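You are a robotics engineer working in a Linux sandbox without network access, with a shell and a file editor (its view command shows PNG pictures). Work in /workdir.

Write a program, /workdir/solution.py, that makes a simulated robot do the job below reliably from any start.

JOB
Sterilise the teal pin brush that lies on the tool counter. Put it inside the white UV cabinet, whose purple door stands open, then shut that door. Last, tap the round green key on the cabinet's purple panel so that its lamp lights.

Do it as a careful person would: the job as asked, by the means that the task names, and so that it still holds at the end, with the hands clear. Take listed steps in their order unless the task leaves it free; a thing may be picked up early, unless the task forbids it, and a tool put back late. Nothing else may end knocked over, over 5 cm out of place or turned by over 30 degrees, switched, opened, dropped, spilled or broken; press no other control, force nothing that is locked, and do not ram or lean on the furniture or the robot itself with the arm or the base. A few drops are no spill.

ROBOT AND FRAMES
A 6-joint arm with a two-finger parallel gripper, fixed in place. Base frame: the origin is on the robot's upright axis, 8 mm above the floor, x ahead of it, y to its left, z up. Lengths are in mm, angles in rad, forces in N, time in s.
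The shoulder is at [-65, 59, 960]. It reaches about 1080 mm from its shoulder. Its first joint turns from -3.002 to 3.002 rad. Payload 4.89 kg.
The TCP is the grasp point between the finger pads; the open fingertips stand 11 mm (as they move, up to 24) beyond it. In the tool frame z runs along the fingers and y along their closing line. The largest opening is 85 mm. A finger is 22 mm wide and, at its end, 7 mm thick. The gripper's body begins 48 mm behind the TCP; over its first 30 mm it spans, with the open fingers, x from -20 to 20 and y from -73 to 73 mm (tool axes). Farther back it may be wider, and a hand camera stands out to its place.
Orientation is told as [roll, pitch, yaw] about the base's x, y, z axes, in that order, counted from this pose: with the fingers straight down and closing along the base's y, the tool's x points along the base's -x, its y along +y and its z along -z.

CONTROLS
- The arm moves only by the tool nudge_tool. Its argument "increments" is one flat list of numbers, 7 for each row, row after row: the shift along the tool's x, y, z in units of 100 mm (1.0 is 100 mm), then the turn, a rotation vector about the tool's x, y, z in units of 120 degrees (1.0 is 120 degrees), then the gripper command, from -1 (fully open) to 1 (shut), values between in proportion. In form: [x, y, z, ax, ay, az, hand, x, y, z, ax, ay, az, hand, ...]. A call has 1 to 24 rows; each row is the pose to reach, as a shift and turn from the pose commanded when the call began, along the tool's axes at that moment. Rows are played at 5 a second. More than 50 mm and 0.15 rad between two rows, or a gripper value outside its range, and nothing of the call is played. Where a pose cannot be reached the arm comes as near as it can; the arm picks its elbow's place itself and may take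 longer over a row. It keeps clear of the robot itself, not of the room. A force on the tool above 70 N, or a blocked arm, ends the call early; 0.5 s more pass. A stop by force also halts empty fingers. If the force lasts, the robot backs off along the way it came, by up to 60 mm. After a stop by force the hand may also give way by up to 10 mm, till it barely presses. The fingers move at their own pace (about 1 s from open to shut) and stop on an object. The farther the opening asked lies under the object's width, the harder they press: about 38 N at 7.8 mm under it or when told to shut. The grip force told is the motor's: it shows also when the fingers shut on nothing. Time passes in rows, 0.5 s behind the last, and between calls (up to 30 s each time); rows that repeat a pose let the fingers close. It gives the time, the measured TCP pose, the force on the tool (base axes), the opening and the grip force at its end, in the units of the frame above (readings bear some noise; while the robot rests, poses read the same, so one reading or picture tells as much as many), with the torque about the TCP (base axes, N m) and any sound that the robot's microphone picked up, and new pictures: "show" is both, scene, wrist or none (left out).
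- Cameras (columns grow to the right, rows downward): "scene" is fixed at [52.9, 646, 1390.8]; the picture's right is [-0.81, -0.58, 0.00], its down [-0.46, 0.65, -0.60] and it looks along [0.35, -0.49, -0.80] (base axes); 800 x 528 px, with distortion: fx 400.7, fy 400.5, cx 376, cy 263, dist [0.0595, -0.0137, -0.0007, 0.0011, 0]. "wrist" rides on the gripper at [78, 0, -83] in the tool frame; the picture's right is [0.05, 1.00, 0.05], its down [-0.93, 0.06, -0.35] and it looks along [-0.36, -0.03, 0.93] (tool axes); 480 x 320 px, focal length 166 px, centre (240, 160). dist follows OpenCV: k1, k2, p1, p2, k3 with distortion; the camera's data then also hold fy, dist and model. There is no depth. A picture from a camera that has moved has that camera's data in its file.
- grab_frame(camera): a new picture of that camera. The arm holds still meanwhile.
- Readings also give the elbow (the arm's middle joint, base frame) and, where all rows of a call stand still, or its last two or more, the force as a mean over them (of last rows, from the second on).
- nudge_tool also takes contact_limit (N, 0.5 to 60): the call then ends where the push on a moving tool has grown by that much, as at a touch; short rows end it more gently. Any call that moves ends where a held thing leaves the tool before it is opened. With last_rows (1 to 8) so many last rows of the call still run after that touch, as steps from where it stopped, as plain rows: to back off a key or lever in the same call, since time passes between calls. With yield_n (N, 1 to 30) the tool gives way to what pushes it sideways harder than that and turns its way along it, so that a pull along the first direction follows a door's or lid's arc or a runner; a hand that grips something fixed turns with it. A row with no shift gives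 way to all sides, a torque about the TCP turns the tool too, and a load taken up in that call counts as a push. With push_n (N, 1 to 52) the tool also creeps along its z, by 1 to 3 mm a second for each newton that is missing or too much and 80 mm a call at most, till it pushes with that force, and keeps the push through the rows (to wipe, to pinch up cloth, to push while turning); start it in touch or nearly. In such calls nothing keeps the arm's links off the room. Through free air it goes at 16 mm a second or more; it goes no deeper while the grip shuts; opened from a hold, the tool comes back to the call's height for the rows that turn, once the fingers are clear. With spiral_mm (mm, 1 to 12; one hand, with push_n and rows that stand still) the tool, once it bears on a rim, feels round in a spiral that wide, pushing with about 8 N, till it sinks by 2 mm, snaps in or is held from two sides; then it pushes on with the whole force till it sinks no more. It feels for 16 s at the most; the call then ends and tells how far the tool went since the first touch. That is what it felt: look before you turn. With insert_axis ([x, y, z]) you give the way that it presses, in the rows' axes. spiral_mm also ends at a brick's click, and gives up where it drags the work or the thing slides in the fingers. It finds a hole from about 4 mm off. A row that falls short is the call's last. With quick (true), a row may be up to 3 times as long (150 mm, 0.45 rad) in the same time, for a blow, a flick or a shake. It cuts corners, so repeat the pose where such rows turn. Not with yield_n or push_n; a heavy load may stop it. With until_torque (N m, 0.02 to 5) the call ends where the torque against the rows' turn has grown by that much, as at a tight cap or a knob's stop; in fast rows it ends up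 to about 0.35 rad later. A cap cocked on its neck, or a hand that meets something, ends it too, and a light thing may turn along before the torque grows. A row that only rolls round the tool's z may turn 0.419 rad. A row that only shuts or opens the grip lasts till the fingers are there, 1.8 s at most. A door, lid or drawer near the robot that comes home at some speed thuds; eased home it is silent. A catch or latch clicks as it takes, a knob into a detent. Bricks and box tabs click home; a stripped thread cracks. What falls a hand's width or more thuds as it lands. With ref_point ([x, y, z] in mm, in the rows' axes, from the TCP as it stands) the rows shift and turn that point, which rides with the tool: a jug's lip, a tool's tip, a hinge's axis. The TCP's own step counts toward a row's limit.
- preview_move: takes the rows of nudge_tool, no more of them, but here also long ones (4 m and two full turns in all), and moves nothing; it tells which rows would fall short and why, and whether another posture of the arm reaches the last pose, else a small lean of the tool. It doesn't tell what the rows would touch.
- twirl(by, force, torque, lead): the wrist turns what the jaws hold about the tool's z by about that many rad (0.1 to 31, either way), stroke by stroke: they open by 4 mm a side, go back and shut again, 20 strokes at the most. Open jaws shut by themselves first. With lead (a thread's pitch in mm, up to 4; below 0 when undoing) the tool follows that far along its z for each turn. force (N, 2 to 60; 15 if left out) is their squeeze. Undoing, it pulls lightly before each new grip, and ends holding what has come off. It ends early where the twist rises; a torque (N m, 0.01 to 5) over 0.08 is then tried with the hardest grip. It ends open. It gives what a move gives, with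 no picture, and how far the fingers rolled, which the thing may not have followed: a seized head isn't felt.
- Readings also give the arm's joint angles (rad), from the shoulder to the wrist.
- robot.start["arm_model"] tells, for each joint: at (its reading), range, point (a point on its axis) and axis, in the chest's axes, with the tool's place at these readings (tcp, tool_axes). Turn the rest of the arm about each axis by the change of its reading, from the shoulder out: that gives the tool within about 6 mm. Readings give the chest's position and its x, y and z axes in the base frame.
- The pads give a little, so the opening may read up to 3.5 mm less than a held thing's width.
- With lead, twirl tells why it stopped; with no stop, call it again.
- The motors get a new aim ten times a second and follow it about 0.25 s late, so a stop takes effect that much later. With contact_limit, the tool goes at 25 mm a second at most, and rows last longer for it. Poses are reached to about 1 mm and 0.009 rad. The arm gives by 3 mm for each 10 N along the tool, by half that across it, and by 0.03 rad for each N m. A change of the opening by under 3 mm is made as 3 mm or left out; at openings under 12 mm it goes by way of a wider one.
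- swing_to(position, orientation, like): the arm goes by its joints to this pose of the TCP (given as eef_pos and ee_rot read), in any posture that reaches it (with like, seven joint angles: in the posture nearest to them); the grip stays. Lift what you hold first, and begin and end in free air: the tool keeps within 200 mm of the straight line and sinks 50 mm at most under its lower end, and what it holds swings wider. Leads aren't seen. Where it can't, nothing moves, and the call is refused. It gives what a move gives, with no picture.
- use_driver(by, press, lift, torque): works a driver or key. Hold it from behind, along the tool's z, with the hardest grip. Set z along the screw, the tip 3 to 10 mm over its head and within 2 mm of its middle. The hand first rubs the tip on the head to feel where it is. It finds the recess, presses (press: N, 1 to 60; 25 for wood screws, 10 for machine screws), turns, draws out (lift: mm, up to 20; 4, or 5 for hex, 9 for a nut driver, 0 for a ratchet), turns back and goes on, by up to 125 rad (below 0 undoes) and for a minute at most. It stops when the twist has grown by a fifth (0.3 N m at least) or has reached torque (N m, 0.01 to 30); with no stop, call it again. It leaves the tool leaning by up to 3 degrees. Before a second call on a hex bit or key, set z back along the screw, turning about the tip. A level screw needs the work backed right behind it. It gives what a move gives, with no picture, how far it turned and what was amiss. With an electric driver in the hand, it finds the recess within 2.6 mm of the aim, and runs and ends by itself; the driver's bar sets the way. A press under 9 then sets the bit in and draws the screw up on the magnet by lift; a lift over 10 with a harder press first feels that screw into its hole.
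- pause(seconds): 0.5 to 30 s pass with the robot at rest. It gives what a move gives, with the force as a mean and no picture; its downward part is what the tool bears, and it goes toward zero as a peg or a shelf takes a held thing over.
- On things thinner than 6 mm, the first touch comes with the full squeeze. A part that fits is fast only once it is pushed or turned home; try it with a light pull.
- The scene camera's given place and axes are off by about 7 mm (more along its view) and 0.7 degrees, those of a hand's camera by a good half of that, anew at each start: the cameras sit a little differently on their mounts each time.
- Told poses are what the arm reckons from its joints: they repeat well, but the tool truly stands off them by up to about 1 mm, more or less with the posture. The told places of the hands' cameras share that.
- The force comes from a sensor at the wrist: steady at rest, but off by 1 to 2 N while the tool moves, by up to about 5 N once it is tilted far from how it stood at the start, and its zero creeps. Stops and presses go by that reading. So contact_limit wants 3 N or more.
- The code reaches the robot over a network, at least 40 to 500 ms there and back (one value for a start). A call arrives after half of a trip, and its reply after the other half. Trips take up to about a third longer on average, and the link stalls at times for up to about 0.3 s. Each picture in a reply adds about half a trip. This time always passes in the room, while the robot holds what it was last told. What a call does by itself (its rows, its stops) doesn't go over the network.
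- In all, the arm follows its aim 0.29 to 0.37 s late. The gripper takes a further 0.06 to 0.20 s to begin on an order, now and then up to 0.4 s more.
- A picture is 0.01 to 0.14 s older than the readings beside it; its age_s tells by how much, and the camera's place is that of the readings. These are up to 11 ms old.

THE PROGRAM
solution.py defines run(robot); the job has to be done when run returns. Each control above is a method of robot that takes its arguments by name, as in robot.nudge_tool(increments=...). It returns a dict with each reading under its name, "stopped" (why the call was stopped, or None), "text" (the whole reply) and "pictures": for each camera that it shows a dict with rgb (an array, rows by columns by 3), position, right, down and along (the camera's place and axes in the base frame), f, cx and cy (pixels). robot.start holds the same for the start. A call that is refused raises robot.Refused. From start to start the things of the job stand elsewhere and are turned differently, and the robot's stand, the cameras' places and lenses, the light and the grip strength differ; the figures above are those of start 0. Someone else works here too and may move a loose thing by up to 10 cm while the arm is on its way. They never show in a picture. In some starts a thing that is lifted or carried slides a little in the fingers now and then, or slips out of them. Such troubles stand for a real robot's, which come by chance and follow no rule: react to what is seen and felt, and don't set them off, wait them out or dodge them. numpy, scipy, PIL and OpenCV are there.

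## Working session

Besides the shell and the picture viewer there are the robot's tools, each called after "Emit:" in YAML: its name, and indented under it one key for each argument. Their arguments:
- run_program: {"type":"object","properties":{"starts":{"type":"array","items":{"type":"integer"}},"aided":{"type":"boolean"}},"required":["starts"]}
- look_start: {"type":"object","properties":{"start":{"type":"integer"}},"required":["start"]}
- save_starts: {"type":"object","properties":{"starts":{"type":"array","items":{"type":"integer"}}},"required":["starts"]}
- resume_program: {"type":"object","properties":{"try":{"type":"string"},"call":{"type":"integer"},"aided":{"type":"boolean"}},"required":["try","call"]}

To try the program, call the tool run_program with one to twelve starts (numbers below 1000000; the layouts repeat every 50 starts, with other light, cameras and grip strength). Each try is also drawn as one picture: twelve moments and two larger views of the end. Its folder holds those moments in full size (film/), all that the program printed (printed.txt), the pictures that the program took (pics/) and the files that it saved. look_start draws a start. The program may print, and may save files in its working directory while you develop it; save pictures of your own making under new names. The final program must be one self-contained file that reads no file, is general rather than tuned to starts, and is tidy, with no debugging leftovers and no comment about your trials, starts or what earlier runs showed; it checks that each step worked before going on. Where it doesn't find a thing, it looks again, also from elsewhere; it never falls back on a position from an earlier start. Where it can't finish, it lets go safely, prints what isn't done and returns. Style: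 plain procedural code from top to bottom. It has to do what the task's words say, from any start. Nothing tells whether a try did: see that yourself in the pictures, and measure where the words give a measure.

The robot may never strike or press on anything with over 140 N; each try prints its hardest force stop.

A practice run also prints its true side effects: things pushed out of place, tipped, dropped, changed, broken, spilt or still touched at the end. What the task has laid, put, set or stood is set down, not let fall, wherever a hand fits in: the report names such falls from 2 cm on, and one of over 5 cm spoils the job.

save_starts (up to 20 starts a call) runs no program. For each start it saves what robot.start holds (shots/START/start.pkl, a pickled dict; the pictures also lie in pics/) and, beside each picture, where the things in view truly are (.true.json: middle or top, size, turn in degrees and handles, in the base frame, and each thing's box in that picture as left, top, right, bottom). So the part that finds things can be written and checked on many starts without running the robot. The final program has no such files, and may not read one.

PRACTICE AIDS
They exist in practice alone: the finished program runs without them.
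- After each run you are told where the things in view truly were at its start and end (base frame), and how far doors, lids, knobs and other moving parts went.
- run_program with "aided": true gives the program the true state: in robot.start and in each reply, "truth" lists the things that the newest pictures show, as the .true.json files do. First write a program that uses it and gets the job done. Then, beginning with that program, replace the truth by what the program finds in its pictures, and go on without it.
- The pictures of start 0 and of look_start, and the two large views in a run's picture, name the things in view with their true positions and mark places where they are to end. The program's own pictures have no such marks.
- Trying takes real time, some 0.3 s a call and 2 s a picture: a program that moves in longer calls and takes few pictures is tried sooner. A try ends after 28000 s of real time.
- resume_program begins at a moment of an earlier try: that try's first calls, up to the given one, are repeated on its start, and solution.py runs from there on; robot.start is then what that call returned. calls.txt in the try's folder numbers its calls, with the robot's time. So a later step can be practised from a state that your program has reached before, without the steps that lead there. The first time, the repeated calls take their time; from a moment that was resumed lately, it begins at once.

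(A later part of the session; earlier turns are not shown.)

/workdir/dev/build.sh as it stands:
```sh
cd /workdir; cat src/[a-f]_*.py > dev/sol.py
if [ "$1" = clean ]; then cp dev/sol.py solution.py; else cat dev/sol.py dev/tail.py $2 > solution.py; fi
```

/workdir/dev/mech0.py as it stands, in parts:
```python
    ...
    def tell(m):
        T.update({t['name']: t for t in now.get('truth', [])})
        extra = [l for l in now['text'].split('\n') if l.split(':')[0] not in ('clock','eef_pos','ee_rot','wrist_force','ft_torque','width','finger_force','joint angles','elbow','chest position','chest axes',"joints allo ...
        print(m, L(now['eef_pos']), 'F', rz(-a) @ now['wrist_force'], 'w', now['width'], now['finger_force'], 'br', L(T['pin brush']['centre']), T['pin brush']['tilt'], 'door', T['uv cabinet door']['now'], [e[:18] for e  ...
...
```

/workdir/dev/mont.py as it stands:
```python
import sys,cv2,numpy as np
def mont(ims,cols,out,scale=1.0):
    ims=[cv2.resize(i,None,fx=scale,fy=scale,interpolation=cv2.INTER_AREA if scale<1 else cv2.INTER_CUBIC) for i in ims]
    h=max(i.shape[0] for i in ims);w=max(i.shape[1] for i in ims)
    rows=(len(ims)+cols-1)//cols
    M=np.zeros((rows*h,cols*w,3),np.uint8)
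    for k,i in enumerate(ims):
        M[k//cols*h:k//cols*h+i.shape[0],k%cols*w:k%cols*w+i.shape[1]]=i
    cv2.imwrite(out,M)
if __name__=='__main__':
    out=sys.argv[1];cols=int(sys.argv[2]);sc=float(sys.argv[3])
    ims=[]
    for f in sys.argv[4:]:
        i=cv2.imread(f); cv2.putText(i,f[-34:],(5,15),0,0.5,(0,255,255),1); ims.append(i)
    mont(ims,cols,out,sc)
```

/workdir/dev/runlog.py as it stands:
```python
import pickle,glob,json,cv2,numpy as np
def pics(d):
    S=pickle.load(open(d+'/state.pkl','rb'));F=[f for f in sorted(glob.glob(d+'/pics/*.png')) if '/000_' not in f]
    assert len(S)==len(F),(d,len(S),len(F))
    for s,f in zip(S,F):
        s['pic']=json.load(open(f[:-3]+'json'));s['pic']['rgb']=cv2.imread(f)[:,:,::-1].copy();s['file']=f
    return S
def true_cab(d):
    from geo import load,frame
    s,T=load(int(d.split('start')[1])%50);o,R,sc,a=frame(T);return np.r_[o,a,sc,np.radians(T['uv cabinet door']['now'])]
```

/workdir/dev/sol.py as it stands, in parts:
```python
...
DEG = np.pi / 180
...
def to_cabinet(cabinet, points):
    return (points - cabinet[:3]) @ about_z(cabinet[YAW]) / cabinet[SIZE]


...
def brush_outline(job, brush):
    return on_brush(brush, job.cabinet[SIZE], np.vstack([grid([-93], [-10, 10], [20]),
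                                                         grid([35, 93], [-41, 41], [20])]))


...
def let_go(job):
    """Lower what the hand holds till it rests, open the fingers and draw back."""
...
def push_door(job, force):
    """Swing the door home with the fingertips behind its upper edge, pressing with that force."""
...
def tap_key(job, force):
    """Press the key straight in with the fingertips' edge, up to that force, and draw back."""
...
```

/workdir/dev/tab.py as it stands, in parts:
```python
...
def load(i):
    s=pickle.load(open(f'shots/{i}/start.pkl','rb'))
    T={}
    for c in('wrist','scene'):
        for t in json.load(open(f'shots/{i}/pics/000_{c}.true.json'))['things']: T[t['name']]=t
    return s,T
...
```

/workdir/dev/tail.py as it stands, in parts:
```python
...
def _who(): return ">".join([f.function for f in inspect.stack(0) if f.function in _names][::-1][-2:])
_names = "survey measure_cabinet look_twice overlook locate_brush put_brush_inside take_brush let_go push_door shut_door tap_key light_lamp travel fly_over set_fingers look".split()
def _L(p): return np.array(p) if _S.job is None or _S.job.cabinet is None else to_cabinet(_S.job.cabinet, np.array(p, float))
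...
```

Emit:
run_program:
  starts: [109,62,25,129]
  aided: true

```text
start 109: the program ran to its end; ended at 168 s after 90 calls; force stops 0; side effects: none; picture: runs/015_start109/film.png
truly, at the start (base frame, mm): pin brush middle [230.0, 588.0, 853.0], turned -50.0 degrees; uv cabinet top [191.0, 783.0, 847.0], turned 6.0 degrees; uv cabinet door middle [75.0, 508.0, 934.0], turned to 93.1 degrees (shut 0.0, open 105.0); uv cabinet start button middle [387.0, 694.0, 895.0], slid to -0.0 (shut 0.0, open 4.0); empty bottle middle [-125.0, 547.0, 914.0], turned -73.0 degrees; coarse comb middle [-45.0, 525.0, 840.0], turned -113.0 degrees; ultrasonic bath button middle [-83.0, 651.0, 889.0], slid to -0.0 (shut 0.0, open 4.0); face comb middle [-229.0, 424.0, 840.0], turned 173.0 degrees; ultrasonic bath middle [-167.0, 719.0, 909.0], turned 6.0 degrees; water beaker middle [-350.0, 493.0, 902.0], turned -172.0 degrees
truly, at the end (base frame, mm): uv cabinet door middle [206.0, 672.0, 934.0], turned to 0.0 degrees (shut 0.0, open 105.0); uv cabinet start button middle [387.0, 694.0, 895.0], slid to -0.0 (shut 0.0, open 4.0); uv cabinet middle [232.0, 797.0, 933.0], turned 6.0 degrees
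truly, parts that move: uv cabinet door turns from 0 (shut) to 105 (open) degrees: 93.1 at the start, -0 to 93.1 on the way, 0 at the end; uv cabinet start button slides from 0 (shut) to 4 (open) mm: -0 at the start, -0 to -0 on the way, -0 at the end; ultrasonic bath button slides from 0 (shut) to 4 (open) mm: -0 at the start, -0 to -0 on the way, -0 at the end; bowl cupboard door turns from 0 (shut) to 105 (open) degrees: 0 at the start, 0 to 0 on the way, 0 at the end
Done: the brush is inside, the door is shut and the lamp is lit.

start 62: the program ran to its end; ended at 235 s after 117 calls; force stops 0; side effects: none; picture: runs/015_start62/film.png
truly, at the start (base frame, mm): pin brush middle [382.0, -240.0, 860.0], turned 21.0 degrees; uv cabinet top [624.0, -379.0, 855.0], turned -137.0 degrees; uv cabinet door middle [576.0, -70.0, 943.0], turned to 105.0 degrees (shut 0.0, open 105.0); uv cabinet start button middle [412.0, -425.0, 902.0], slid to -0.0 (shut 0.0, open 4.0); uv cabinet middle [599.0, -415.0, 942.0], turned -137.0 degrees; coarse comb middle [599.0, -55.0, 848.0], turned 52.0 degrees; ultrasonic bath button middle [765.0, -108.0, 897.0], slid to -0.0 (shut 0.0, open 4.0); detangling conditioner bottle middle [717.0, 38.0, 950.0], turned 146.0 degrees
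truly, at the end (base frame, mm): uv cabinet door middle [544.0, -298.0, 941.0], turned to 0.0 degrees (shut 0.0, open 105.0); uv cabinet start button middle [412.0, -425.0, 902.0], slid to -0.0 (shut 0.0, open 4.0); uv cabinet middle [598.0, -415.0, 941.0], turned -137.0 degrees; coarse comb middle [599.0, -55.0, 848.0], turned 52.0 degrees
truly, parts that move: uv cabinet door turns from 0 (shut) to 105 (open) degrees: 105 at the start, -0 to 105 on the way, 0 at the end; uv cabinet start button slides from 0 (shut) to 4 (open) mm: -0 at the start, -0 to -0 on the way, -0 at the end; ultrasonic bath button slides from 0 (shut) to 4 (open) mm: -0 at the start, -0 to -0 on the way, -0 at the end; bowl cupboard door turns from 0 (shut) to 105 (open) degrees: 0 at the start, 0 to 0 on the way, 0 at the end
Done: the brush is inside, the door is shut and the lamp is lit.

start 25: the program ran to its end; ended at 234 s after 112 calls; force stops 0; side effects: none; picture: runs/015_start25/film.png
truly, at the start (base frame, mm): pin brush middle [586.0, -48.0, 878.0], turned -98.0 degrees; uv cabinet top [776.0, -290.0, 872.0], turned -131.0 degrees; uv cabinet door middle [684.0, 10.0, 961.0], turned to 100.1 degrees (shut 0.0, open 105.0); uv cabinet start button middle [567.0, -360.0, 921.0], slid to -0.0 (shut 0.0, open 4.0); coarse comb middle [768.0, 98.0, 866.0], turned 76.0 degrees; ear cleaner bottle middle [839.0, 81.0, 908.0], turned 122.0 degrees; face comb middle [833.0, 281.0, 866.0], turned 55.0 degrees
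truly, at the end (base frame, mm): uv cabinet door middle [687.0, -217.0, 961.0], turned to 0.0 degrees (shut 0.0, open 105.0); uv cabinet start button middle [567.0, -360.0, 921.0], slid to -0.0 (shut 0.0, open 4.0); uv cabinet middle [754.0, -329.0, 960.0], turned -131.0 degrees
truly, parts that move: uv cabinet door turns from 0 (shut) to 105 (open) degrees: 100.1 at the start, -0 to 100.1 on the way, 0 at the end; uv cabinet start button slides from 0 (shut) to 4 (open) mm: -0 at the start, -0 to -0 on the way, -0 at the end; bowl cupboard door turns from 0 (shut) to 105 (open) degrees: 0 at the start, 0 to 0 on the way, 0 at the end
Done: the brush is inside, the door is shut and the lamp is lit.

start 129: the program ran to its end; ended at 173 s after 92 calls; force stops 0; side effects: none; picture: runs/015_start129/film.png
truly, at the start (base frame, mm): uv cabinet door middle [312.0, -382.0, 1023.0], turned to 98.6 degrees (shut 0.0, open 105.0); uv cabinet start button middle [159.0, -761.0, 981.0], slid to -0.0 (shut 0.0, open 4.0); empty bottle middle [455.0, -359.0, 1002.0], turned 78.0 degrees; ultrasonic bath button middle [531.0, -408.0, 975.0], slid to -0.0 (shut 0.0, open 4.0); water beaker middle [665.0, -162.0, 985.0], turned 45.0 degrees; face comb middle [479.0, -166.0, 922.0], turned 1.0 degrees; coarse comb middle [391.0, -307.0, 922.0], turned 37.0 degrees; ultrasonic bath middle [649.0, -410.0, 997.0], turned -136.0 degrees; towel warmer button middle [824.0, -71.0, 981.0], slid to -0.0 (shut 0.0, open 4.0)
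truly, at the end (base frame, mm): uv cabinet door middle [298.0, -620.0, 1023.0], turned to 0.0 degrees (shut 0.0, open 105.0); uv cabinet start button middle [159.0, -761.0, 981.0], slid to -0.0 (shut 0.0, open 4.0); neutral shampoo bottle middle [-20.0, -606.0, 1023.0], turned 156.0 degrees; uv cabinet middle [360.0, -745.0, 1023.0], turned -136.0 degrees
truly, parts that move: uv cabinet door turns from 0 (shut) to 105 (open) degrees: 98.6 at the start, -0 to 98.6 on the way, 0 at the end; uv cabinet start button slides from 0 (shut) to 4 (open) mm: -0 at the start, -0 to -0 on the way, -0 at the end; ultrasonic bath button slides from 0 (shut) to 4 (open) mm: -0 at the start, -0 to -0 on the way, -0 at the end; towel warmer button slides from 0 (shut) to 4 (open) mm: -0 at the start, -0 to -0 on the way, -0 at the end
Done: the brush is inside, the door is shut and the lamp is lit.
```

```bash
cd /workdir && cat > dev/sum.sh <<'EOF'
for d in "$@"; do echo "== $d"; grep -E "STOP|reach,|fall short|cabinet.*None|glow|tap_key.*(touch|click)|find_brush|choose \[\[[-0-9]*, |push_door.*click" $d/tell.txt | grep -v "take_brush.*row [5-9]\|let_go.*row [5-7]" | sed 's/stopped in row \([0-9]*\): the force on the tool changed.*/r\1/; s/put_brush_inside/pbi/; s/ [0-9.]*s$//; s/^ *//; s/  */ /g; s/find_brush/br/; s/score /s/; s/; the comm.*//; s/; it went on from row 16//; s/^[0-9]* t[0-9]* //; s/[a-z_]*>//; s/\(\[[^]]*\]\) miss [0-9]* /\1/; s/\([1-9][0-9]*\)\.[0-9]*/\1/g; s/choose //; s/heard: //; s/door_glow/glow/; s/, /,/g; s/tap_key.*w 0.0/key/; s/push_door.*w 0.0/door/' | cut -c1-150 | tr '\n' '|'; echo; done
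EOF
sed -i 's/put_brush_inside take_brush/put_brush_inside carry_brush take_brush/' dev/tail.py
sh dev/sum.sh runs/015_*; python3 - <<'EOF'
import sys; sys.path.insert(0,'dev')
from sol import *
from runlog import *
for d in glob.glob('runs/015_*'):
    S=pickle.load(open(d+'/state.pkl','rb'));c=true_cab(d)
    s=[s for s in S if s['who'].startswith('locate_brush')][-1]
    T=s['truth']
    b=[t for t in (T if isinstance(T,list) else T.values()) if 'pin brush' in str(t)[:60]]
    print(d,str(b)[:300])
    try:
        b=b[0];br=np.r_[b['centre'],b['yaw']*DEG];O=to_cabinet(c,brush_outline(SimpleNamespace(cabinet=c),br));print(O.min(0).round(),O.max(0).round())
    except Exception as e: print(e)
EOF
```

```text
== runs/015_start109
br [ -87 -172 -4] h -147 s0.81|[[64,-29,90,15,90,85]] room 13|br [-108 -154 -4] h -24 s0.85|[[-18,0,0,15,0,44]] room 13|br [ -18 -153 0.6] h 1 s0.87|br [ -17 -154 0.7] h 0 s0.87|[[-66,0,0,45,0,44]] room 16|let_go [ 57 -151 38]F1 w 20 STOP r3|br [ 123 -153 5] h 1 s0.58|br [ 124 -153 5] h 0 s0.74|door STOP click r10|glow 25|key a touch in row 13 click|glow 81|
== runs/015_start129
br [-147 -102 -4] h -45 s0.93|[[64,-29,-90,0,90,85]] room 13|take_brush [-122 -168 7]F2 w 85 STOP r10|br [-108 -153 -4] h -24 s0.95|[[-45,0,0,0,0,44]] room 13|let_go [ -61 -151 33]F2 w 21 STOP r8|br [ -17 -152 0.6] h 1 s0.95|br [ -18 -152 0.6] h -1 s0.92|[[-66,0,0,45,0,44]] room 18|let_go [ 57 -151 34]F1 w 21 STOP r3|br [ 124 -152 5] h 0 s0.75|br [ 123 -152 5] h 0 s0.80|door STOP click r9|glow 28|key a touch in row 13 click|glow 91|
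== runs/015_start25
br [-191 -93 -4] h -57 s0.83|[[64,-29,-90,15,90,85]] room 13|take_brush [-179 -161 10]F2 w 85 STOP r10|br [-107 -153 -4] h -25 s0.88|[[-45,0,0,0,0,44]] room 13|br [-116 -48 -4] h -25 s0.86|[[64,-29,-90,15,90,85]] room 13|take_brush [ -70 -102 10]F2 w 85 STOP r10|br [-107 -151 -4] h -25 s0.89|[[-45,0,0,0,0,44]] room 13|let_go [ -61 -152 33]F1 w 20 STOP r8|br [ -15 -152 0.8] h 0 s0.93|br [ -15 -152 0.8] h -0 s0.93|[[-66,0,0,45,0,44]] room 18|let_go [ 57 -151 34]F3 w 20 STOP r3|br [ 123 -151 5] h 0 s0.78|br [ 124 -150 5] h 0 s0.78|door STOP click r10|glow 28|key a touch in row 13 click|glow 92|
== runs/015_start62
br [-158 -239 -4] h 69 s0.94|[[64,29,90,-15,90,85]] room 13|take_brush [-162 -169 9]F2 w 85 STOP r10|pbi [-61 -98 37]F3 w 52 STOP r15|let_go [-62 -98 37 ]F2 w 52 STOP r3|br [-108 -153 -4] h 25 s0.96|[[-18,0,0,15,0,44]] room 13|br [-191 -143 -4] h 30 s0.75|[[64,29,90,-15,90,85]] room 13|take_brush [-150 -87 9]F3 w 85 STOP r11|pbi [-62 -98 34]F3 w 52 STOP r7|let_go [-62 -98 34]F2 w 52 STOP r3|br [-107 -154 -4] h 26 s0.95|[[-18,0,0,15,0,44]] room 13|let_go [ -33 -151 46]F1 w 19 STOP r4|br [ -20 -153 0.5] h 3 s0.96|br [ -21 -154 0.4] h 2 s0.91|[[-66,0,0,45,0,44]] room 15|let_go [ 57 -152 36 ]F3 w 19 STOP r3|br [ 126 -151 5] h 0 s0.70|br [ 128 -149 5] h 1 s0.73|door STOP click r9|glow 27|key a touch in row 13 click|glow 87|
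runs/015_start62 [{'name': 'pin brush', 'centre': [624.0, -377.0, 871.0], 'size': [174.0, 77.0, 32.0], 'yaw': -47.0, 'tilt': 1, 'foot_top_z': [854.0, 888.0]}]
[  32. -191.   42.] [ 218. -109.   42.]
runs/015_start25 [{'name': 'pin brush', 'centre': [774.0, -286.0, 888.0], 'size': [177.0, 78.0, 32.0], 'yaw': -40.0, 'tilt': 1, 'foot_top_z': [871.0, 905.0]}]
[  29. -191.   43.] [ 216. -108.   43.]
runs/015_start109 [{'name': 'pin brush', 'centre': [191.0, 778.0, 862.0], 'size': [173.0, 76.0, 31.0], 'yaw': 97.0, 'tilt': 1, 'foot_top_z': [846.0, 879.0]}]
[  27. -192.   43.] [ 214. -109.   43.]
runs/015_start129 [{'name': 'pin brush', 'centre': [384.0, -702.0, 946.0], 'size': [188.0, 83.0, 34.0], 'yaw': -46.0, 'tilt': 1, 'foot_top_z': [928.0, 964.0]}]
[  29. -193.   43.] [ 216. -111.   43.]
```

```bash
cd /workdir && sh dev/build.sh && awk 'length>100 {print FILENAME": "FNR": "length}' src/*.py; python3 -m pyflakes dev/sol.py 2>&1 | head; awk 'length>100' src/*.py
```

```text
src/d_brush.py: 68: 101
src/d_brush.py: 99: 102
src/e_arm.py: 105: 101
src/e_arm.py: 176: 103
src/e_arm.py: 188: 101
src/f_job.py: 43: 102
src/f_job.py: 50: 105
src/f_job.py: 304: 103
src/f_job.py: 310: 103
python3.13: No module named pyflakes
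                            for back in (-88, 15, 45, 60) for heading in np.arange(0, 360, 6) * DEG])
        points = points[np.all(np.abs(project(view, points) - view.centre) < view.centre - 3, axis=1)]
                          np.maximum(centres[:, 2:] - job.clutter[:, 2], 0)).min(axis=1, initial=999)
        rise, sink = (within_reach(shifted(end, max(hub[2] - end[2], 0) * UP)) for end in (here, goal))
    poses = [*np.linspace(tool_pose(job), path[0], 4)[1:], *path[1:-1:len(path) // 20 + 1], path[-1]]
    job.clutter = np.vstack([find_clutter(*(remounted(view, job.mount) for view in pair), job.cabinet)
    lookouts = [make_pose(about_z(bearing) @ [520, 0, HIGH_UP], bearing + turn, 15 * DEG, bearing + turn)
        return shifted(pose, depth * inward - axes @ (np.clip(5 * inward @ axes, -1, 1) * [11, 7, 24]))
    chosen = choose(job, options, lambda *option: [at_key(*option, depth) for depth in (-35, 6)], SHUT)
```

Emit:
run_program:
  starts: [209,213,200,201,203,205,206,207,208,210,216,220]

```text
start 209: the program ran to its end; ended at 173 s after 79 calls; force stops 0; side effects: none; picture: runs/016_start209/film.png
truly, at the start (base frame, mm): pin brush middle [230.0, 588.0, 853.0], turned -50.0 degrees; uv cabinet top [191.0, 783.0, 847.0], turned 6.0 degrees; uv cabinet door middle [75.0, 508.0, 934.0], turned to 93.1 degrees (shut 0.0, open 105.0); uv cabinet start button middle [387.0, 694.0, 895.0], slid to -0.0 (shut 0.0, open 4.0)
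truly, at the end (base frame, mm): uv cabinet door middle [206.0, 672.0, 934.0], turned to 0.0 degrees (shut 0.0, open 105.0); uv cabinet start button middle [387.0, 695.0, 895.0], slid to -0.0 (shut 0.0, open 4.0); uv cabinet middle [232.0, 797.0, 933.0], turned 6.0 degrees
truly, parts that move: uv cabinet door turns from 0 (shut) to 105 (open) degrees: 93.1 at the start, -0 to 93.1 on the way, 0 at the end; uv cabinet start button slides from 0 (shut) to 4 (open) mm: -0 at the start, -0 to -0 on the way, -0 at the end; ultrasonic bath button slides from 0 (shut) to 4 (open) mm: -0 at the start, -0 to -0 on the way, -0 at the end; bowl cupboard door turns from 0 (shut) to 105 (open) degrees: 0 at the start, 0 to 0 on the way, 0 at the end
Done: the brush is inside, the door is shut and the lamp is lit.

start 213: the program ran to its end; ended at 146 s after 72 calls; force stops 0; side effects: none; picture: runs/016_start213/film.png
truly, at the start (base frame, mm): pin brush middle [687.0, -110.0, 861.0], turned 62.0 degrees; uv cabinet top [798.0, -262.0, 856.0], turned -137.0 degrees; uv cabinet door middle [748.0, 51.0, 945.0], turned to 105.0 degrees (shut 0.0, open 105.0); uv cabinet start button middle [584.0, -309.0, 905.0], slid to -0.0 (shut 0.0, open 4.0); uv cabinet middle [772.0, -299.0, 943.0], turned -137.0 degrees
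truly, at the end (base frame, mm): uv cabinet door middle [717.0, -180.0, 943.0], turned to 0.0 degrees (shut 0.0, open 105.0); uv cabinet start button middle [584.0, -309.0, 904.0], slid to -0.0 (shut 0.0, open 4.0); uv cabinet middle [772.0, -299.0, 943.0], turned -137.0 degrees; coarse comb middle [767.0, 88.0, 849.0], turned 29.0 degrees
truly, parts that move: uv cabinet door turns from 0 (shut) to 105 (open) degrees: 105 at the start, -0 to 105 on the way, 0 at the end; uv cabinet start button slides from 0 (shut) to 4 (open) mm: -0 at the start, -0 to -0 on the way, -0 at the end; ultrasonic bath button slides from 0 (shut) to 4 (open) mm: -0 at the start, -0 to -0 on the way, -0 at the end; bowl cupboard door turns from 0 (shut) to 105 (open) degrees: 0 at the start, 0 to 0 on the way, 0 at the end
Done: the brush is inside, the door is shut and the lamp is lit.

start 200: the program ran to its end; ended at 131 s after 56 calls; force stops 0; side effects: none; picture: runs/016_start200/film.png
truly, at the start (base frame, mm): pin brush middle [462.0, 458.0, 827.0], turned -9.0 degrees; uv cabinet top [687.0, 448.0, 822.0], turned -85.0 degrees; uv cabinet door middle [421.0, 594.0, 908.0], turned to 105.0 degrees (shut 0.0, open 105.0); uv cabinet start button middle [598.0, 257.0, 869.0], slid to -0.0 (shut 0.0, open 4.0); coarse comb middle [418.0, 601.0, 815.0], turned 93.0 degrees; oat shampoo bottle middle [468.0, 737.0, 905.0], turned -40.0 degrees; ear cleaner bottle middle [322.0, 766.0, 859.0], turned -146.0 degrees; face comb middle [372.0, 812.0, 815.0], turned 119.0 degrees
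truly, at the end (base frame, mm): uv cabinet door middle [578.0, 434.0, 906.0], turned to 0.0 degrees (shut 0.0, open 105.0); uv cabinet start button middle [597.0, 257.0, 868.0], slid to -0.0 (shut 0.0, open 4.0); uv cabinet middle [700.0, 407.0, 905.0], turned -85.0 degrees; coarse comb middle [418.0, 601.0, 815.0], turned 93.0 degrees; oat shampoo bottle middle [468.0, 737.0, 905.0], turned -40.0 degrees
truly, parts that move: uv cabinet door turns from 0 (shut) to 105 (open) degrees: 105 at the start, -0 to 105 on the way, 0 at the end; uv cabinet start button slides from 0 (shut) to 4 (open) mm: -0 at the start, -0 to -0 on the way, -0 at the end; ultrasonic bath button slides from 0 (shut) to 4 (open) mm: -0 at the start, -0 to -0 on the way, -0 at the end; bowl cupboard door turns from 0 (shut) to 105 (open) degrees: 0 at the start, 0 to 0 on the way, 0 at the end
Done: the brush is inside, the door is shut and the lamp is lit.

start 201: the program ran to its end; ended at 145 s after 72 calls; force stops 0; side effects: none; picture: runs/016_start201/film.png
truly, at the start (base frame, mm): pin brush middle [383.0, -409.0, 936.0], turned 90.0 degrees; uv cabinet top [707.0, -473.0, 929.0], turned -137.0 degrees; uv cabinet door middle [641.0, -148.0, 1023.0], turned to 99.3 degrees (shut 0.0, open 105.0); uv cabinet start button middle [479.0, -524.0, 981.0], slid to -0.0 (shut 0.0, open 4.0); uv cabinet middle [680.0, -512.0, 1023.0], turned -137.0 degrees
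truly, at the end (base frame, mm): uv cabinet door middle [621.0, -387.0, 1023.0], turned to 0.0 degrees (shut 0.0, open 105.0); uv cabinet start button middle [479.0, -524.0, 981.0], slid to -0.0 (shut 0.0, open 4.0); uv cabinet middle [680.0, -512.0, 1023.0], turned -137.0 degrees
truly, parts that move: uv cabinet door turns from 0 (shut) to 105 (open) degrees: 99.3 at the start, -0 to 99.3 on the way, 0 at the end; uv cabinet start button slides from 0 (shut) to 4 (open) mm: -0 at the start, -0 to -0 on the way, -0 at the end; ultrasonic bath button slides from 0 (shut) to 4 (open) mm: -0 at the start, -0 to -0 on the way, -0 at the end
Done: the brush is inside, the door is shut and the lamp is lit.

start 203: the program ran to its end; ended at 134 s after 72 calls; force stops 0; side effects: none; picture: runs/016_start203/film.png
truly, at the start (base frame, mm): pin brush middle [520.0, -121.0, 863.0], turned -163.0 degrees; uv cabinet top [739.0, -272.0, 857.0], turned -134.0 degrees; uv cabinet door middle [675.0, 38.0, 945.0], turned to 105.0 degrees (shut 0.0, open 105.0); uv cabinet start button middle [528.0, -329.0, 906.0], slid to -0.0 (shut 0.0, open 4.0); coarse comb middle [744.0, 54.0, 851.0], turned 89.0 degrees; flea-killing shampoo bottle middle [848.0, 130.0, 976.0], turned -142.0 degrees; ultrasonic bath button middle [868.0, 8.0, 900.0], slid to -0.0 (shut 0.0, open 4.0); face comb middle [817.0, 238.0, 851.0], turned 45.0 degrees; uv cabinet middle [715.0, -310.0, 945.0], turned -134.0 degrees
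truly, at the end (base frame, mm): uv cabinet door middle [655.0, -195.0, 945.0], turned to 0.0 degrees (shut 0.0, open 105.0); uv cabinet start button middle [528.0, -329.0, 906.0], slid to -0.0 (shut 0.0, open 4.0); uv cabinet middle [715.0, -310.0, 945.0], turned -134.0 degrees; coarse comb middle [744.0, 54.0, 851.0], turned 89.0 degrees
truly, parts that move: uv cabinet door turns from 0 (shut) to 105 (open) degrees: 105 at the start, -0 to 105 on the way, 0 at the end; uv cabinet start button slides from 0 (shut) to 4 (open) mm: -0 at the start, -0 to -0 on the way, -0 at the end; ultrasonic bath button slides from 0 (shut) to 4 (open) mm: -0 at the start, -0 to -0 on the way, -0 at the end; bowl cupboard door turns from 0 (shut) to 105 (open) degrees: 0 at the start, 0 to 0 on the way, 0 at the end
Done: the brush is inside, the door is shut and the lamp is lit.

start 205: the program ran to its end; ended at 218 s after 108 calls; force stops 0; side effects: none; picture: runs/016_start205/film.png
truly, at the start (base frame, mm): pin brush middle [577.0, -74.0, 936.0], turned -116.0 degrees; uv cabinet top [768.0, -317.0, 931.0], turned -139.0 degrees; uv cabinet door middle [728.0, 26.0, 1028.0], turned to 105.0 degrees (shut 0.0, open 105.0); uv cabinet start button middle [533.0, -359.0, 983.0], slid to -0.0 (shut 0.0, open 4.0); coarse comb middle [728.0, 70.0, 923.0], turned 97.0 degrees; lavender perfume bottle middle [941.0, 124.0, 990.0], turned -88.0 degrees; ultrasonic bath button middle [934.0, -24.0, 977.0], slid to -0.0 (shut 0.0, open 4.0)
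truly, at the end (base frame, mm): uv cabinet door middle [685.0, -225.0, 1026.0], turned to 0.0 degrees (shut 0.0, open 105.0); uv cabinet start button middle [534.0, -359.0, 983.0], slid to -0.0 (shut 0.0, open 4.0); uv cabinet middle [740.0, -356.0, 1025.0], turned -139.0 degrees
truly, parts that move: uv cabinet door turns from 0 (shut) to 105 (open) degrees: 105 at the start, -0 to 105 on the way, 0 at the end; uv cabinet start button slides from 0 (shut) to 4 (open) mm: -0 at the start, -0 to -0 on the way, -0 at the end; ultrasonic bath button slides from 0 (shut) to 4 (open) mm: -0 at the start, -0 to -0 on the way, -0 at the end
Done: the brush is inside, the door is shut and the lamp is lit.

start 206: the program ran to its end; ended at 193 s after 104 calls; force stops 0; side effects: none; picture: runs/016_start206/film.png
truly, at the start (base frame, mm): pin brush middle [851.0, -96.0, 879.0], turned -144.0 degrees; uv cabinet top [878.0, 212.0, 874.0], turned -40.0 degrees; uv cabinet door middle [573.0, 123.0, 964.0], turned to 105.0 degrees (shut 0.0, open 105.0); uv cabinet start button middle [952.0, 4.0, 922.0], slid to -0.0 (shut 0.0, open 4.0); coarse comb middle [542.0, 172.0, 866.0], turned 145.0 degrees
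truly, at the end (base frame, mm): uv cabinet door middle [807.0, 122.0, 962.0], turned to 0.0 degrees (shut 0.0, open 105.0); uv cabinet start button middle [952.0, 4.0, 922.0], slid to -0.0 (shut 0.0, open 4.0); uv cabinet middle [918.0, 191.0, 961.0], turned -40.0 degrees; coarse comb middle [542.0, 172.0, 866.0], turned 145.0 degrees
truly, parts that move: uv cabinet door turns from 0 (shut) to 105 (open) degrees: 105 at the start, -0 to 105 on the way, 0 at the end; uv cabinet start button slides from 0 (shut) to 4 (open) mm: -0 at the start, -0 to -0 on the way, -0 at the end; ultrasonic bath button slides from 0 (shut) to 4 (open) mm: -0 at the start, -0 to -0 on the way, -0 at the end
Done: the brush is inside, the door is shut and the lamp is lit.

start 207: the program ran to its end; ended at 200 s after 86 calls; force stops 0; side effects: none; picture: runs/016_start207/film.png
truly, at the start (base frame, mm): pin brush middle [579.0, 32.0, 921.0], turned 2.0 degrees; uv cabinet top [898.0, 206.0, 915.0], turned -92.0 degrees; uv cabinet door middle [621.0, 388.0, 1009.0], turned to 99.4 degrees (shut 0.0, open 105.0); uv cabinet start button middle [773.0, 8.0, 966.0], slid to -0.0 (shut 0.0, open 4.0)
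truly, at the end (base frame, mm): uv cabinet door middle [776.0, 206.0, 1009.0], turned to 0.0 degrees (shut 0.0, open 105.0); uv cabinet start button middle [773.0, 8.0, 966.0], slid to -0.0 (shut 0.0, open 4.0); uv cabinet middle [907.0, 159.0, 1008.0], turned -92.0 degrees
truly, parts that move: uv cabinet door turns from 0 (shut) to 105 (open) degrees: 99.4 at the start, -0 to 99.4 on the way, 0 at the end; uv cabinet start button slides from 0 (shut) to 4 (open) mm: -0 at the start, -0 to -0 on the way, -0 at the end; ultrasonic bath button slides from 0 (shut) to 4 (open) mm: -0 at the start, -0 to -0 on the way, -0 at the end
Done: the brush is inside, the door is shut and the lamp is lit.

start 208: the program ran to its end; ended at 159 s after 72 calls; force stops 0; side effects: none; picture: runs/016_start208/film.png
truly, at the start (base frame, mm): pin brush middle [526.0, -13.0, 851.0], turned 101.0 degrees; uv cabinet top [827.0, -130.0, 846.0], turned -137.0 degrees; uv cabinet door middle [777.0, 177.0, 934.0], turned to 105.0 degrees (shut 0.0, open 105.0); uv cabinet start button middle [617.0, -179.0, 894.0], slid to -0.0 (shut 0.0, open 4.0); uv cabinet middle [803.0, -167.0, 932.0], turned -137.0 degrees; uv cabinet plug middle [810.0, -445.0, 960.0], turned -137.0 degrees
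truly, at the end (base frame, mm): uv cabinet door middle [748.0, -51.0, 932.0], turned to 0.0 degrees (shut 0.0, open 105.0); uv cabinet start button middle [617.0, -179.0, 893.0], slid to -0.0 (shut 0.0, open 4.0); uv cabinet middle [803.0, -167.0, 932.0], turned -137.0 degrees; coarse comb middle [765.0, 209.0, 839.0], turned 81.0 degrees
truly, parts that move: uv cabinet door turns from 0 (shut) to 105 (open) degrees: 105 at the start, -0 to 105 on the way, 0 at the end; uv cabinet start button slides from 0 (shut) to 4 (open) mm: -0 at the start, -0 to -0 on the way, -0 at the end; ultrasonic bath button slides from 0 (shut) to 4 (open) mm: -0 at the start, -0 to -0 on the way, -0 at the end; bowl cupboard door turns from 0 (shut) to 105 (open) degrees: 0 at the start, 0 to 0 on the way, 0 at the end
Done: the brush is inside, the door is shut and the lamp is lit.

start 210: the program ran to its end; ended at 133 s after 71 calls; force stops 0; side effects: none; picture: runs/016_start210/film.png
truly, at the start (base frame, mm): pin brush middle [522.0, -138.0, 829.0], turned -22.0 degrees; uv cabinet top [794.0, -279.0, 823.0], turned -138.0 degrees; uv cabinet door middle [746.0, 21.0, 908.0], turned to 102.7 degrees (shut 0.0, open 105.0); uv cabinet start button middle [587.0, -322.0, 870.0], slid to -0.0 (shut 0.0, open 4.0); coarse comb middle [795.0, 123.0, 816.0], turned 16.0 degrees; flea-killing shampoo bottle middle [939.0, 113.0, 907.0], turned -85.0 degrees
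truly, at the end (base frame, mm): uv cabinet door middle [718.0, -199.0, 908.0], turned to 0.0 degrees (shut 0.0, open 105.0); uv cabinet start button middle [587.0, -322.0, 870.0], slid to -0.0 (shut 0.0, open 4.0); uv cabinet middle [770.0, -314.0, 907.0], turned -138.0 degrees
truly, parts that move: uv cabinet door turns from 0 (shut) to 105 (open) degrees: 102.7 at the start, -0 to 102.7 on the way, 0 at the end; uv cabinet start button slides from 0 (shut) to 4 (open) mm: -0 at the start, -0 to -0 on the way, -0 at the end; right wall cabinet door turns from 0 (shut) to 108 (open) degrees: 0 at the start, 0 to 0 on the way, 0 at the end; ultrasonic bath button slides from 0 (shut) to 4 (open) mm: -0 at the start, -0 to -0 on the way, -0 at the end; bowl cupboard door turns from 0 (shut) to 105 (open) degrees: 0 at the start, 0 to 0 on the way, 0 at the end
Done: the brush is inside, the door is shut and the lamp is lit.

start 216: the program ran to its end; ended at 152 s after 71 calls; force stops 0; side effects: none; picture: runs/016_start216/film.png
truly, at the start (base frame, mm): pin brush middle [312.0, -475.0, 954.0], turned -144.0 degrees; uv cabinet top [402.0, -748.0, 947.0], turned 179.0 degrees; uv cabinet door middle [596.0, -463.0, 1044.0], turned to 102.7 degrees (shut 0.0, open 105.0); uv cabinet start button middle [197.0, -622.0, 1000.0], slid to -0.0 (shut 0.0, open 4.0); uv cabinet plug middle [141.0, -984.0, 1075.0], turned 179.0 degrees; uv cabinet cord middle [157.0, -944.0, 969.0]; uv cabinet middle [354.0, -758.0, 1043.0], turned 179.0 degrees
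truly, at the end (base frame, mm): uv cabinet door middle [401.0, -623.0, 1044.0], turned to 0.0 degrees (shut 0.0, open 105.0); uv cabinet start button middle [197.0, -622.0, 1000.0], slid to -0.0 (shut 0.0, open 4.0); uv cabinet middle [354.0, -758.0, 1043.0], turned 179.0 degrees
truly, parts that move: uv cabinet door turns from 0 (shut) to 105 (open) degrees: 102.7 at the start, -0 to 102.7 on the way, 0 at the end; uv cabinet start button slides from 0 (shut) to 4 (open) mm: -0 at the start, -0 to -0 on the way, -0 at the end
Done: the brush is inside, the door is shut and the lamp is lit.

start 220: the program ran to its end; ended at 164 s after 78 calls; force stops 0; side effects: none; picture: runs/016_start220/film.png
truly, at the start (base frame, mm): pin brush middle [412.0, 335.0, 863.0], turned 72.0 degrees; uv cabinet top [700.0, 364.0, 858.0], turned -90.0 degrees; uv cabinet door middle [436.0, 540.0, 948.0], turned to 105.0 degrees (shut 0.0, open 105.0); uv cabinet start button middle [590.0, 173.0, 907.0], slid to -0.0 (shut 0.0, open 4.0); coarse comb middle [378.0, 545.0, 851.0], turned 71.0 degrees
truly, at the end (base frame, mm): pin brush middle [697.0, 365.0, 873.0], turned 1.0 degrees; uv cabinet door middle [585.0, 360.0, 946.0], turned to 0.0 degrees (shut 0.0, open 105.0); uv cabinet start button middle [590.0, 173.0, 906.0], slid to -0.0 (shut 0.0, open 4.0); uv cabinet middle [710.0, 320.0, 945.0], turned -90.0 degrees; coarse comb middle [378.0, 545.0, 851.0], turned 72.0 degrees; detangling conditioner bottle middle [491.0, 673.0, 955.0], turned 113.0 degrees
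truly, parts that move: uv cabinet door turns from 0 (shut) to 105 (open) degrees: 105 at the start, -0 to 105 on the way, 0 at the end; uv cabinet start button slides from 0 (shut) to 4 (open) mm: -0 at the start, -0 to -0 on the way, -0 at the end; ultrasonic bath button slides from 0 (shut) to 4 (open) mm: -0 at the start, -0 to -0 on the way, -0 at the end; bowl cupboard door turns from 0 (shut) to 105 (open) degrees: 0 at the start, 0 to 0 on the way, 0 at the end
Done: the brush is inside, the door is shut and the lamp is lit.
```

```bash
cd /workdir && sh dev/sum.sh runs/016_* | sed 's/ room 1[0-9]//g; s/\[\[-66,0,0,45,0,44\]\]/IN/g; s/\[\[-18,0,0,0,0,44\]\]/V/g'
```

```text
== runs/016_start200
br [-118 -120 -4] h -14 s0.91|IN|br [ 122 -151 5] h 0 s0.75|br [ 121 -150 5] h 0 s0.78|door STOP click r9|glow 29|key a touch in row 14 click|glow 90|
== runs/016_start201
br [-139 -341 -4] h 137 s0.84|V|br [-105 -153 -4] h 0 s0.88|IN|br [ 122 -152 5] h 1 s0.58|br [ 123 -151 5] h -0 s0.73|door STOP click r10|glow 34|key a touch in row 12 click|glow 107|
== runs/016_start203
br [-151 -201 -4] h -118 s0.88|V|br [-109 -153 -4] h 0 s0.91|IN|br [ 123 -152 5] h 0 s0.68|br [ 125 -152 5] h -0 s0.72|door STOP click r10|glow 26|key a touch in row 14 click|glow 81|
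== runs/016_start205
br [-173 -142 -4] h -66 s0.77|V|br [-109 -153 -4] h 1 s0.87|IN|br [-101 -83 -4] h 2 s0.88|IN|carry_brush [-171 -125 46]F3 w 0.0 STOP stopped in row 6: the held thing left the tool|br [-108 -114 -4] h 10 s0.88|IN|carry_brush [-100 -151 49]F12 w 0.0 STOP r10|br [ -38 -151 -0.9] h 1 s0.88|br [ -38 -152 -0.9] h 1 s0.90|IN|let_go [ 57 -151 38]F4 w 22 STOP r3|br [ 120 -151 5] h 1 s0.65|br [ 121 -151 5] h 1 s0.72|door STOP click r11|glow 26|key a touch in row 14 click|glow 83|
== runs/016_start206
spot_cabinet None|spot_cabinet None|spot_cabinet None|spot_cabinet None|spot_cabinet None|br [-140 -335 -4] h 167 s0.87|[[-18,0,180,0,0,44]]|br [-162 -241 -4] h 164 s0.89|[[-18,0,180,0,0,44]]|br [-110 -152 -4] h 1 s0.92|IN|carry_brush [ -95 -151 48]F2 w 15 STOP stopped in row 10: the held thing left the tool|let_go [ -95 -152 52]F5 w 0.0 STOP r1|br [ -37 -152 -0.8] h 2 s0.94|br [ -35 -153 -0.7] h 1 s0.91|IN|let_go [ 57 -151 37]F2 w 20 STOP r3|br [ 124 -150 5] h 2 s0.70|br [ 125 -150 5] h 1 s0.75|door STOP click r10|glow 30|key a touch in row 12 click|glow 93|
== runs/016_start207
br [-183 -333 -4] h 4 s0.76|V|br [-107 -152 -4] h -1 s0.93|IN|carry_brush [-141 -151 44]F3 w 20 STOP r8|br [ -77 -151 -3] h 0 s0.93|IN|br [ 123 -152 5] h 0 s0.72|br [ 126 -152 5] h 0 s0.74|door STOP click r11|glow 34|key a touch in row 13 click|glow 109|
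== runs/016_start208
br [-188 -299 -4] h 147 s0.90|V|let_go [-125 -151 29]F1 w 19 STOP r3|br [-109 -153 -4] h 0 s0.90|IN|let_go [ 57 -150 34]F3 w 20 STOP r4|br [ 123 -150 5] h 2 s0.64|br [ 122 -150 5] h 1 s0.76|door STOP click r10|glow 30|key a touch in row 14 click|glow 91|
== runs/016_start209
br [ -89 -173 -4] h -146 s0.88|[[10,0,0,0,0,44]]|br [-162 -100 -4] h -149 s0.91|V|br [-108 -151 -4] h 1 s0.93|IN|br [ 121 -152 5] h 1 s0.75|br [ 123 -152 5] h 0 s0.79|door STOP click r9|glow 33|key a touch in row 11 click|glow 105|
== runs/016_start210
br [-187 -268 -4] h 26 s0.86|V|br [-109 -153 -4] h 0 s0.88|IN|br [ 124 -151 5] h 1 s0.65|br [ 124 -150 5] h 1 s0.77|door click|door STOP r9|glow 33|key a touch in row 12 click|glow 100|
== runs/016_start213
br [ -72 -128 -4] h 109 s0.91|[[10,0,0,0,0,44]]|carry_brush [ -98 -151 36]F2 w 20 STOP r23|let_go [ -98 -151 36]F1 w 20 STOP r3|br [-112 -152 -4] h 1 s0.94|IN|br [ 125 -152 5] h 0 s0.76|br [ 125 -152 5] h -0 s0.77|door STOP click r9|glow 27|key a touch in row 14 click|glow 87|
== runs/016_start216
br [-134 -246 -4] h -53 s0.80|V|br [-107 -151 -4] h 2 s0.85|IN|br [ 126 -152 5] h -0 s0.55|br [ 128 -153 5] h -1 s0.68|door STOP click r11|glow 31|key a touch in row 13 click|glow 101|
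== runs/016_start220
br [-177 -179 -4] h 72 s0.80|V|br [-123 -210 -4] h 69 s0.81|V|br [-107 -153 -4] h -0 s0.88|IN|br [ 124 -152 5] h 0 s0.66|br [ 123 -151 5] h 0 s0.72|door STOP click r9|glow 25|key a touch in row 14 click|glow 76|
```

```bash
cd /workdir && head -20 runs/016_start206/tell.txt | cut -c1-140; python3 - <<'EOF'
import sys; sys.path.insert(0,'dev')
from runlog import *
from mont import mont
S=pics('runs/016_start206')[:6]
mont([cv2.resize(s['pic']['rgb'][:,:,::-1],(600,396)) for s in S[0::2]+S[1::2]],3,'dev/m1.png',1)
EOF
```

```text
1 PIC scene survey>survey
    spot_cabinet None 0.0s
2 PIC wrist survey>survey
    spot_cabinet None 0.2s
3 t4 survey>fly_over [ 519.9    0.  1290.6] miss 1 F2 w 85.3 
4 PIC scene survey>survey
    spot_cabinet None 0.0s
5 PIC wrist survey>survey
    spot_cabinet None 0.0s
6 t8 survey>fly_over [ 443.  -272.2 1289.5] miss 1 F2 w 85.3 
7 PIC scene survey>survey
    spot_cabinet None 0.0s
8 PIC wrist survey>survey
    spot_cabinet [729.8 238.2 844. ] yaw 48.0 size 0.960 door 110.0 0.2s
9 t13 measure_cabinet>fly_over [ 751.6  -52.  1289.6] miss 1 F1 w 85.3 
10 PIC wrist measure_cabinet>look
    spot_cabinet [718.  227.6 844.3] yaw 48.0 size 0.960 door 110.0 0.2s
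11 t15 look>travel [-129.9 -219.9  344.9] miss 0 F1 w 85.3 
12 PIC wrist look_twice>look
13 t17 measure_cabinet>look_twice [-133.9 -173.   345.9] miss 1 F1 w 85.3 
```

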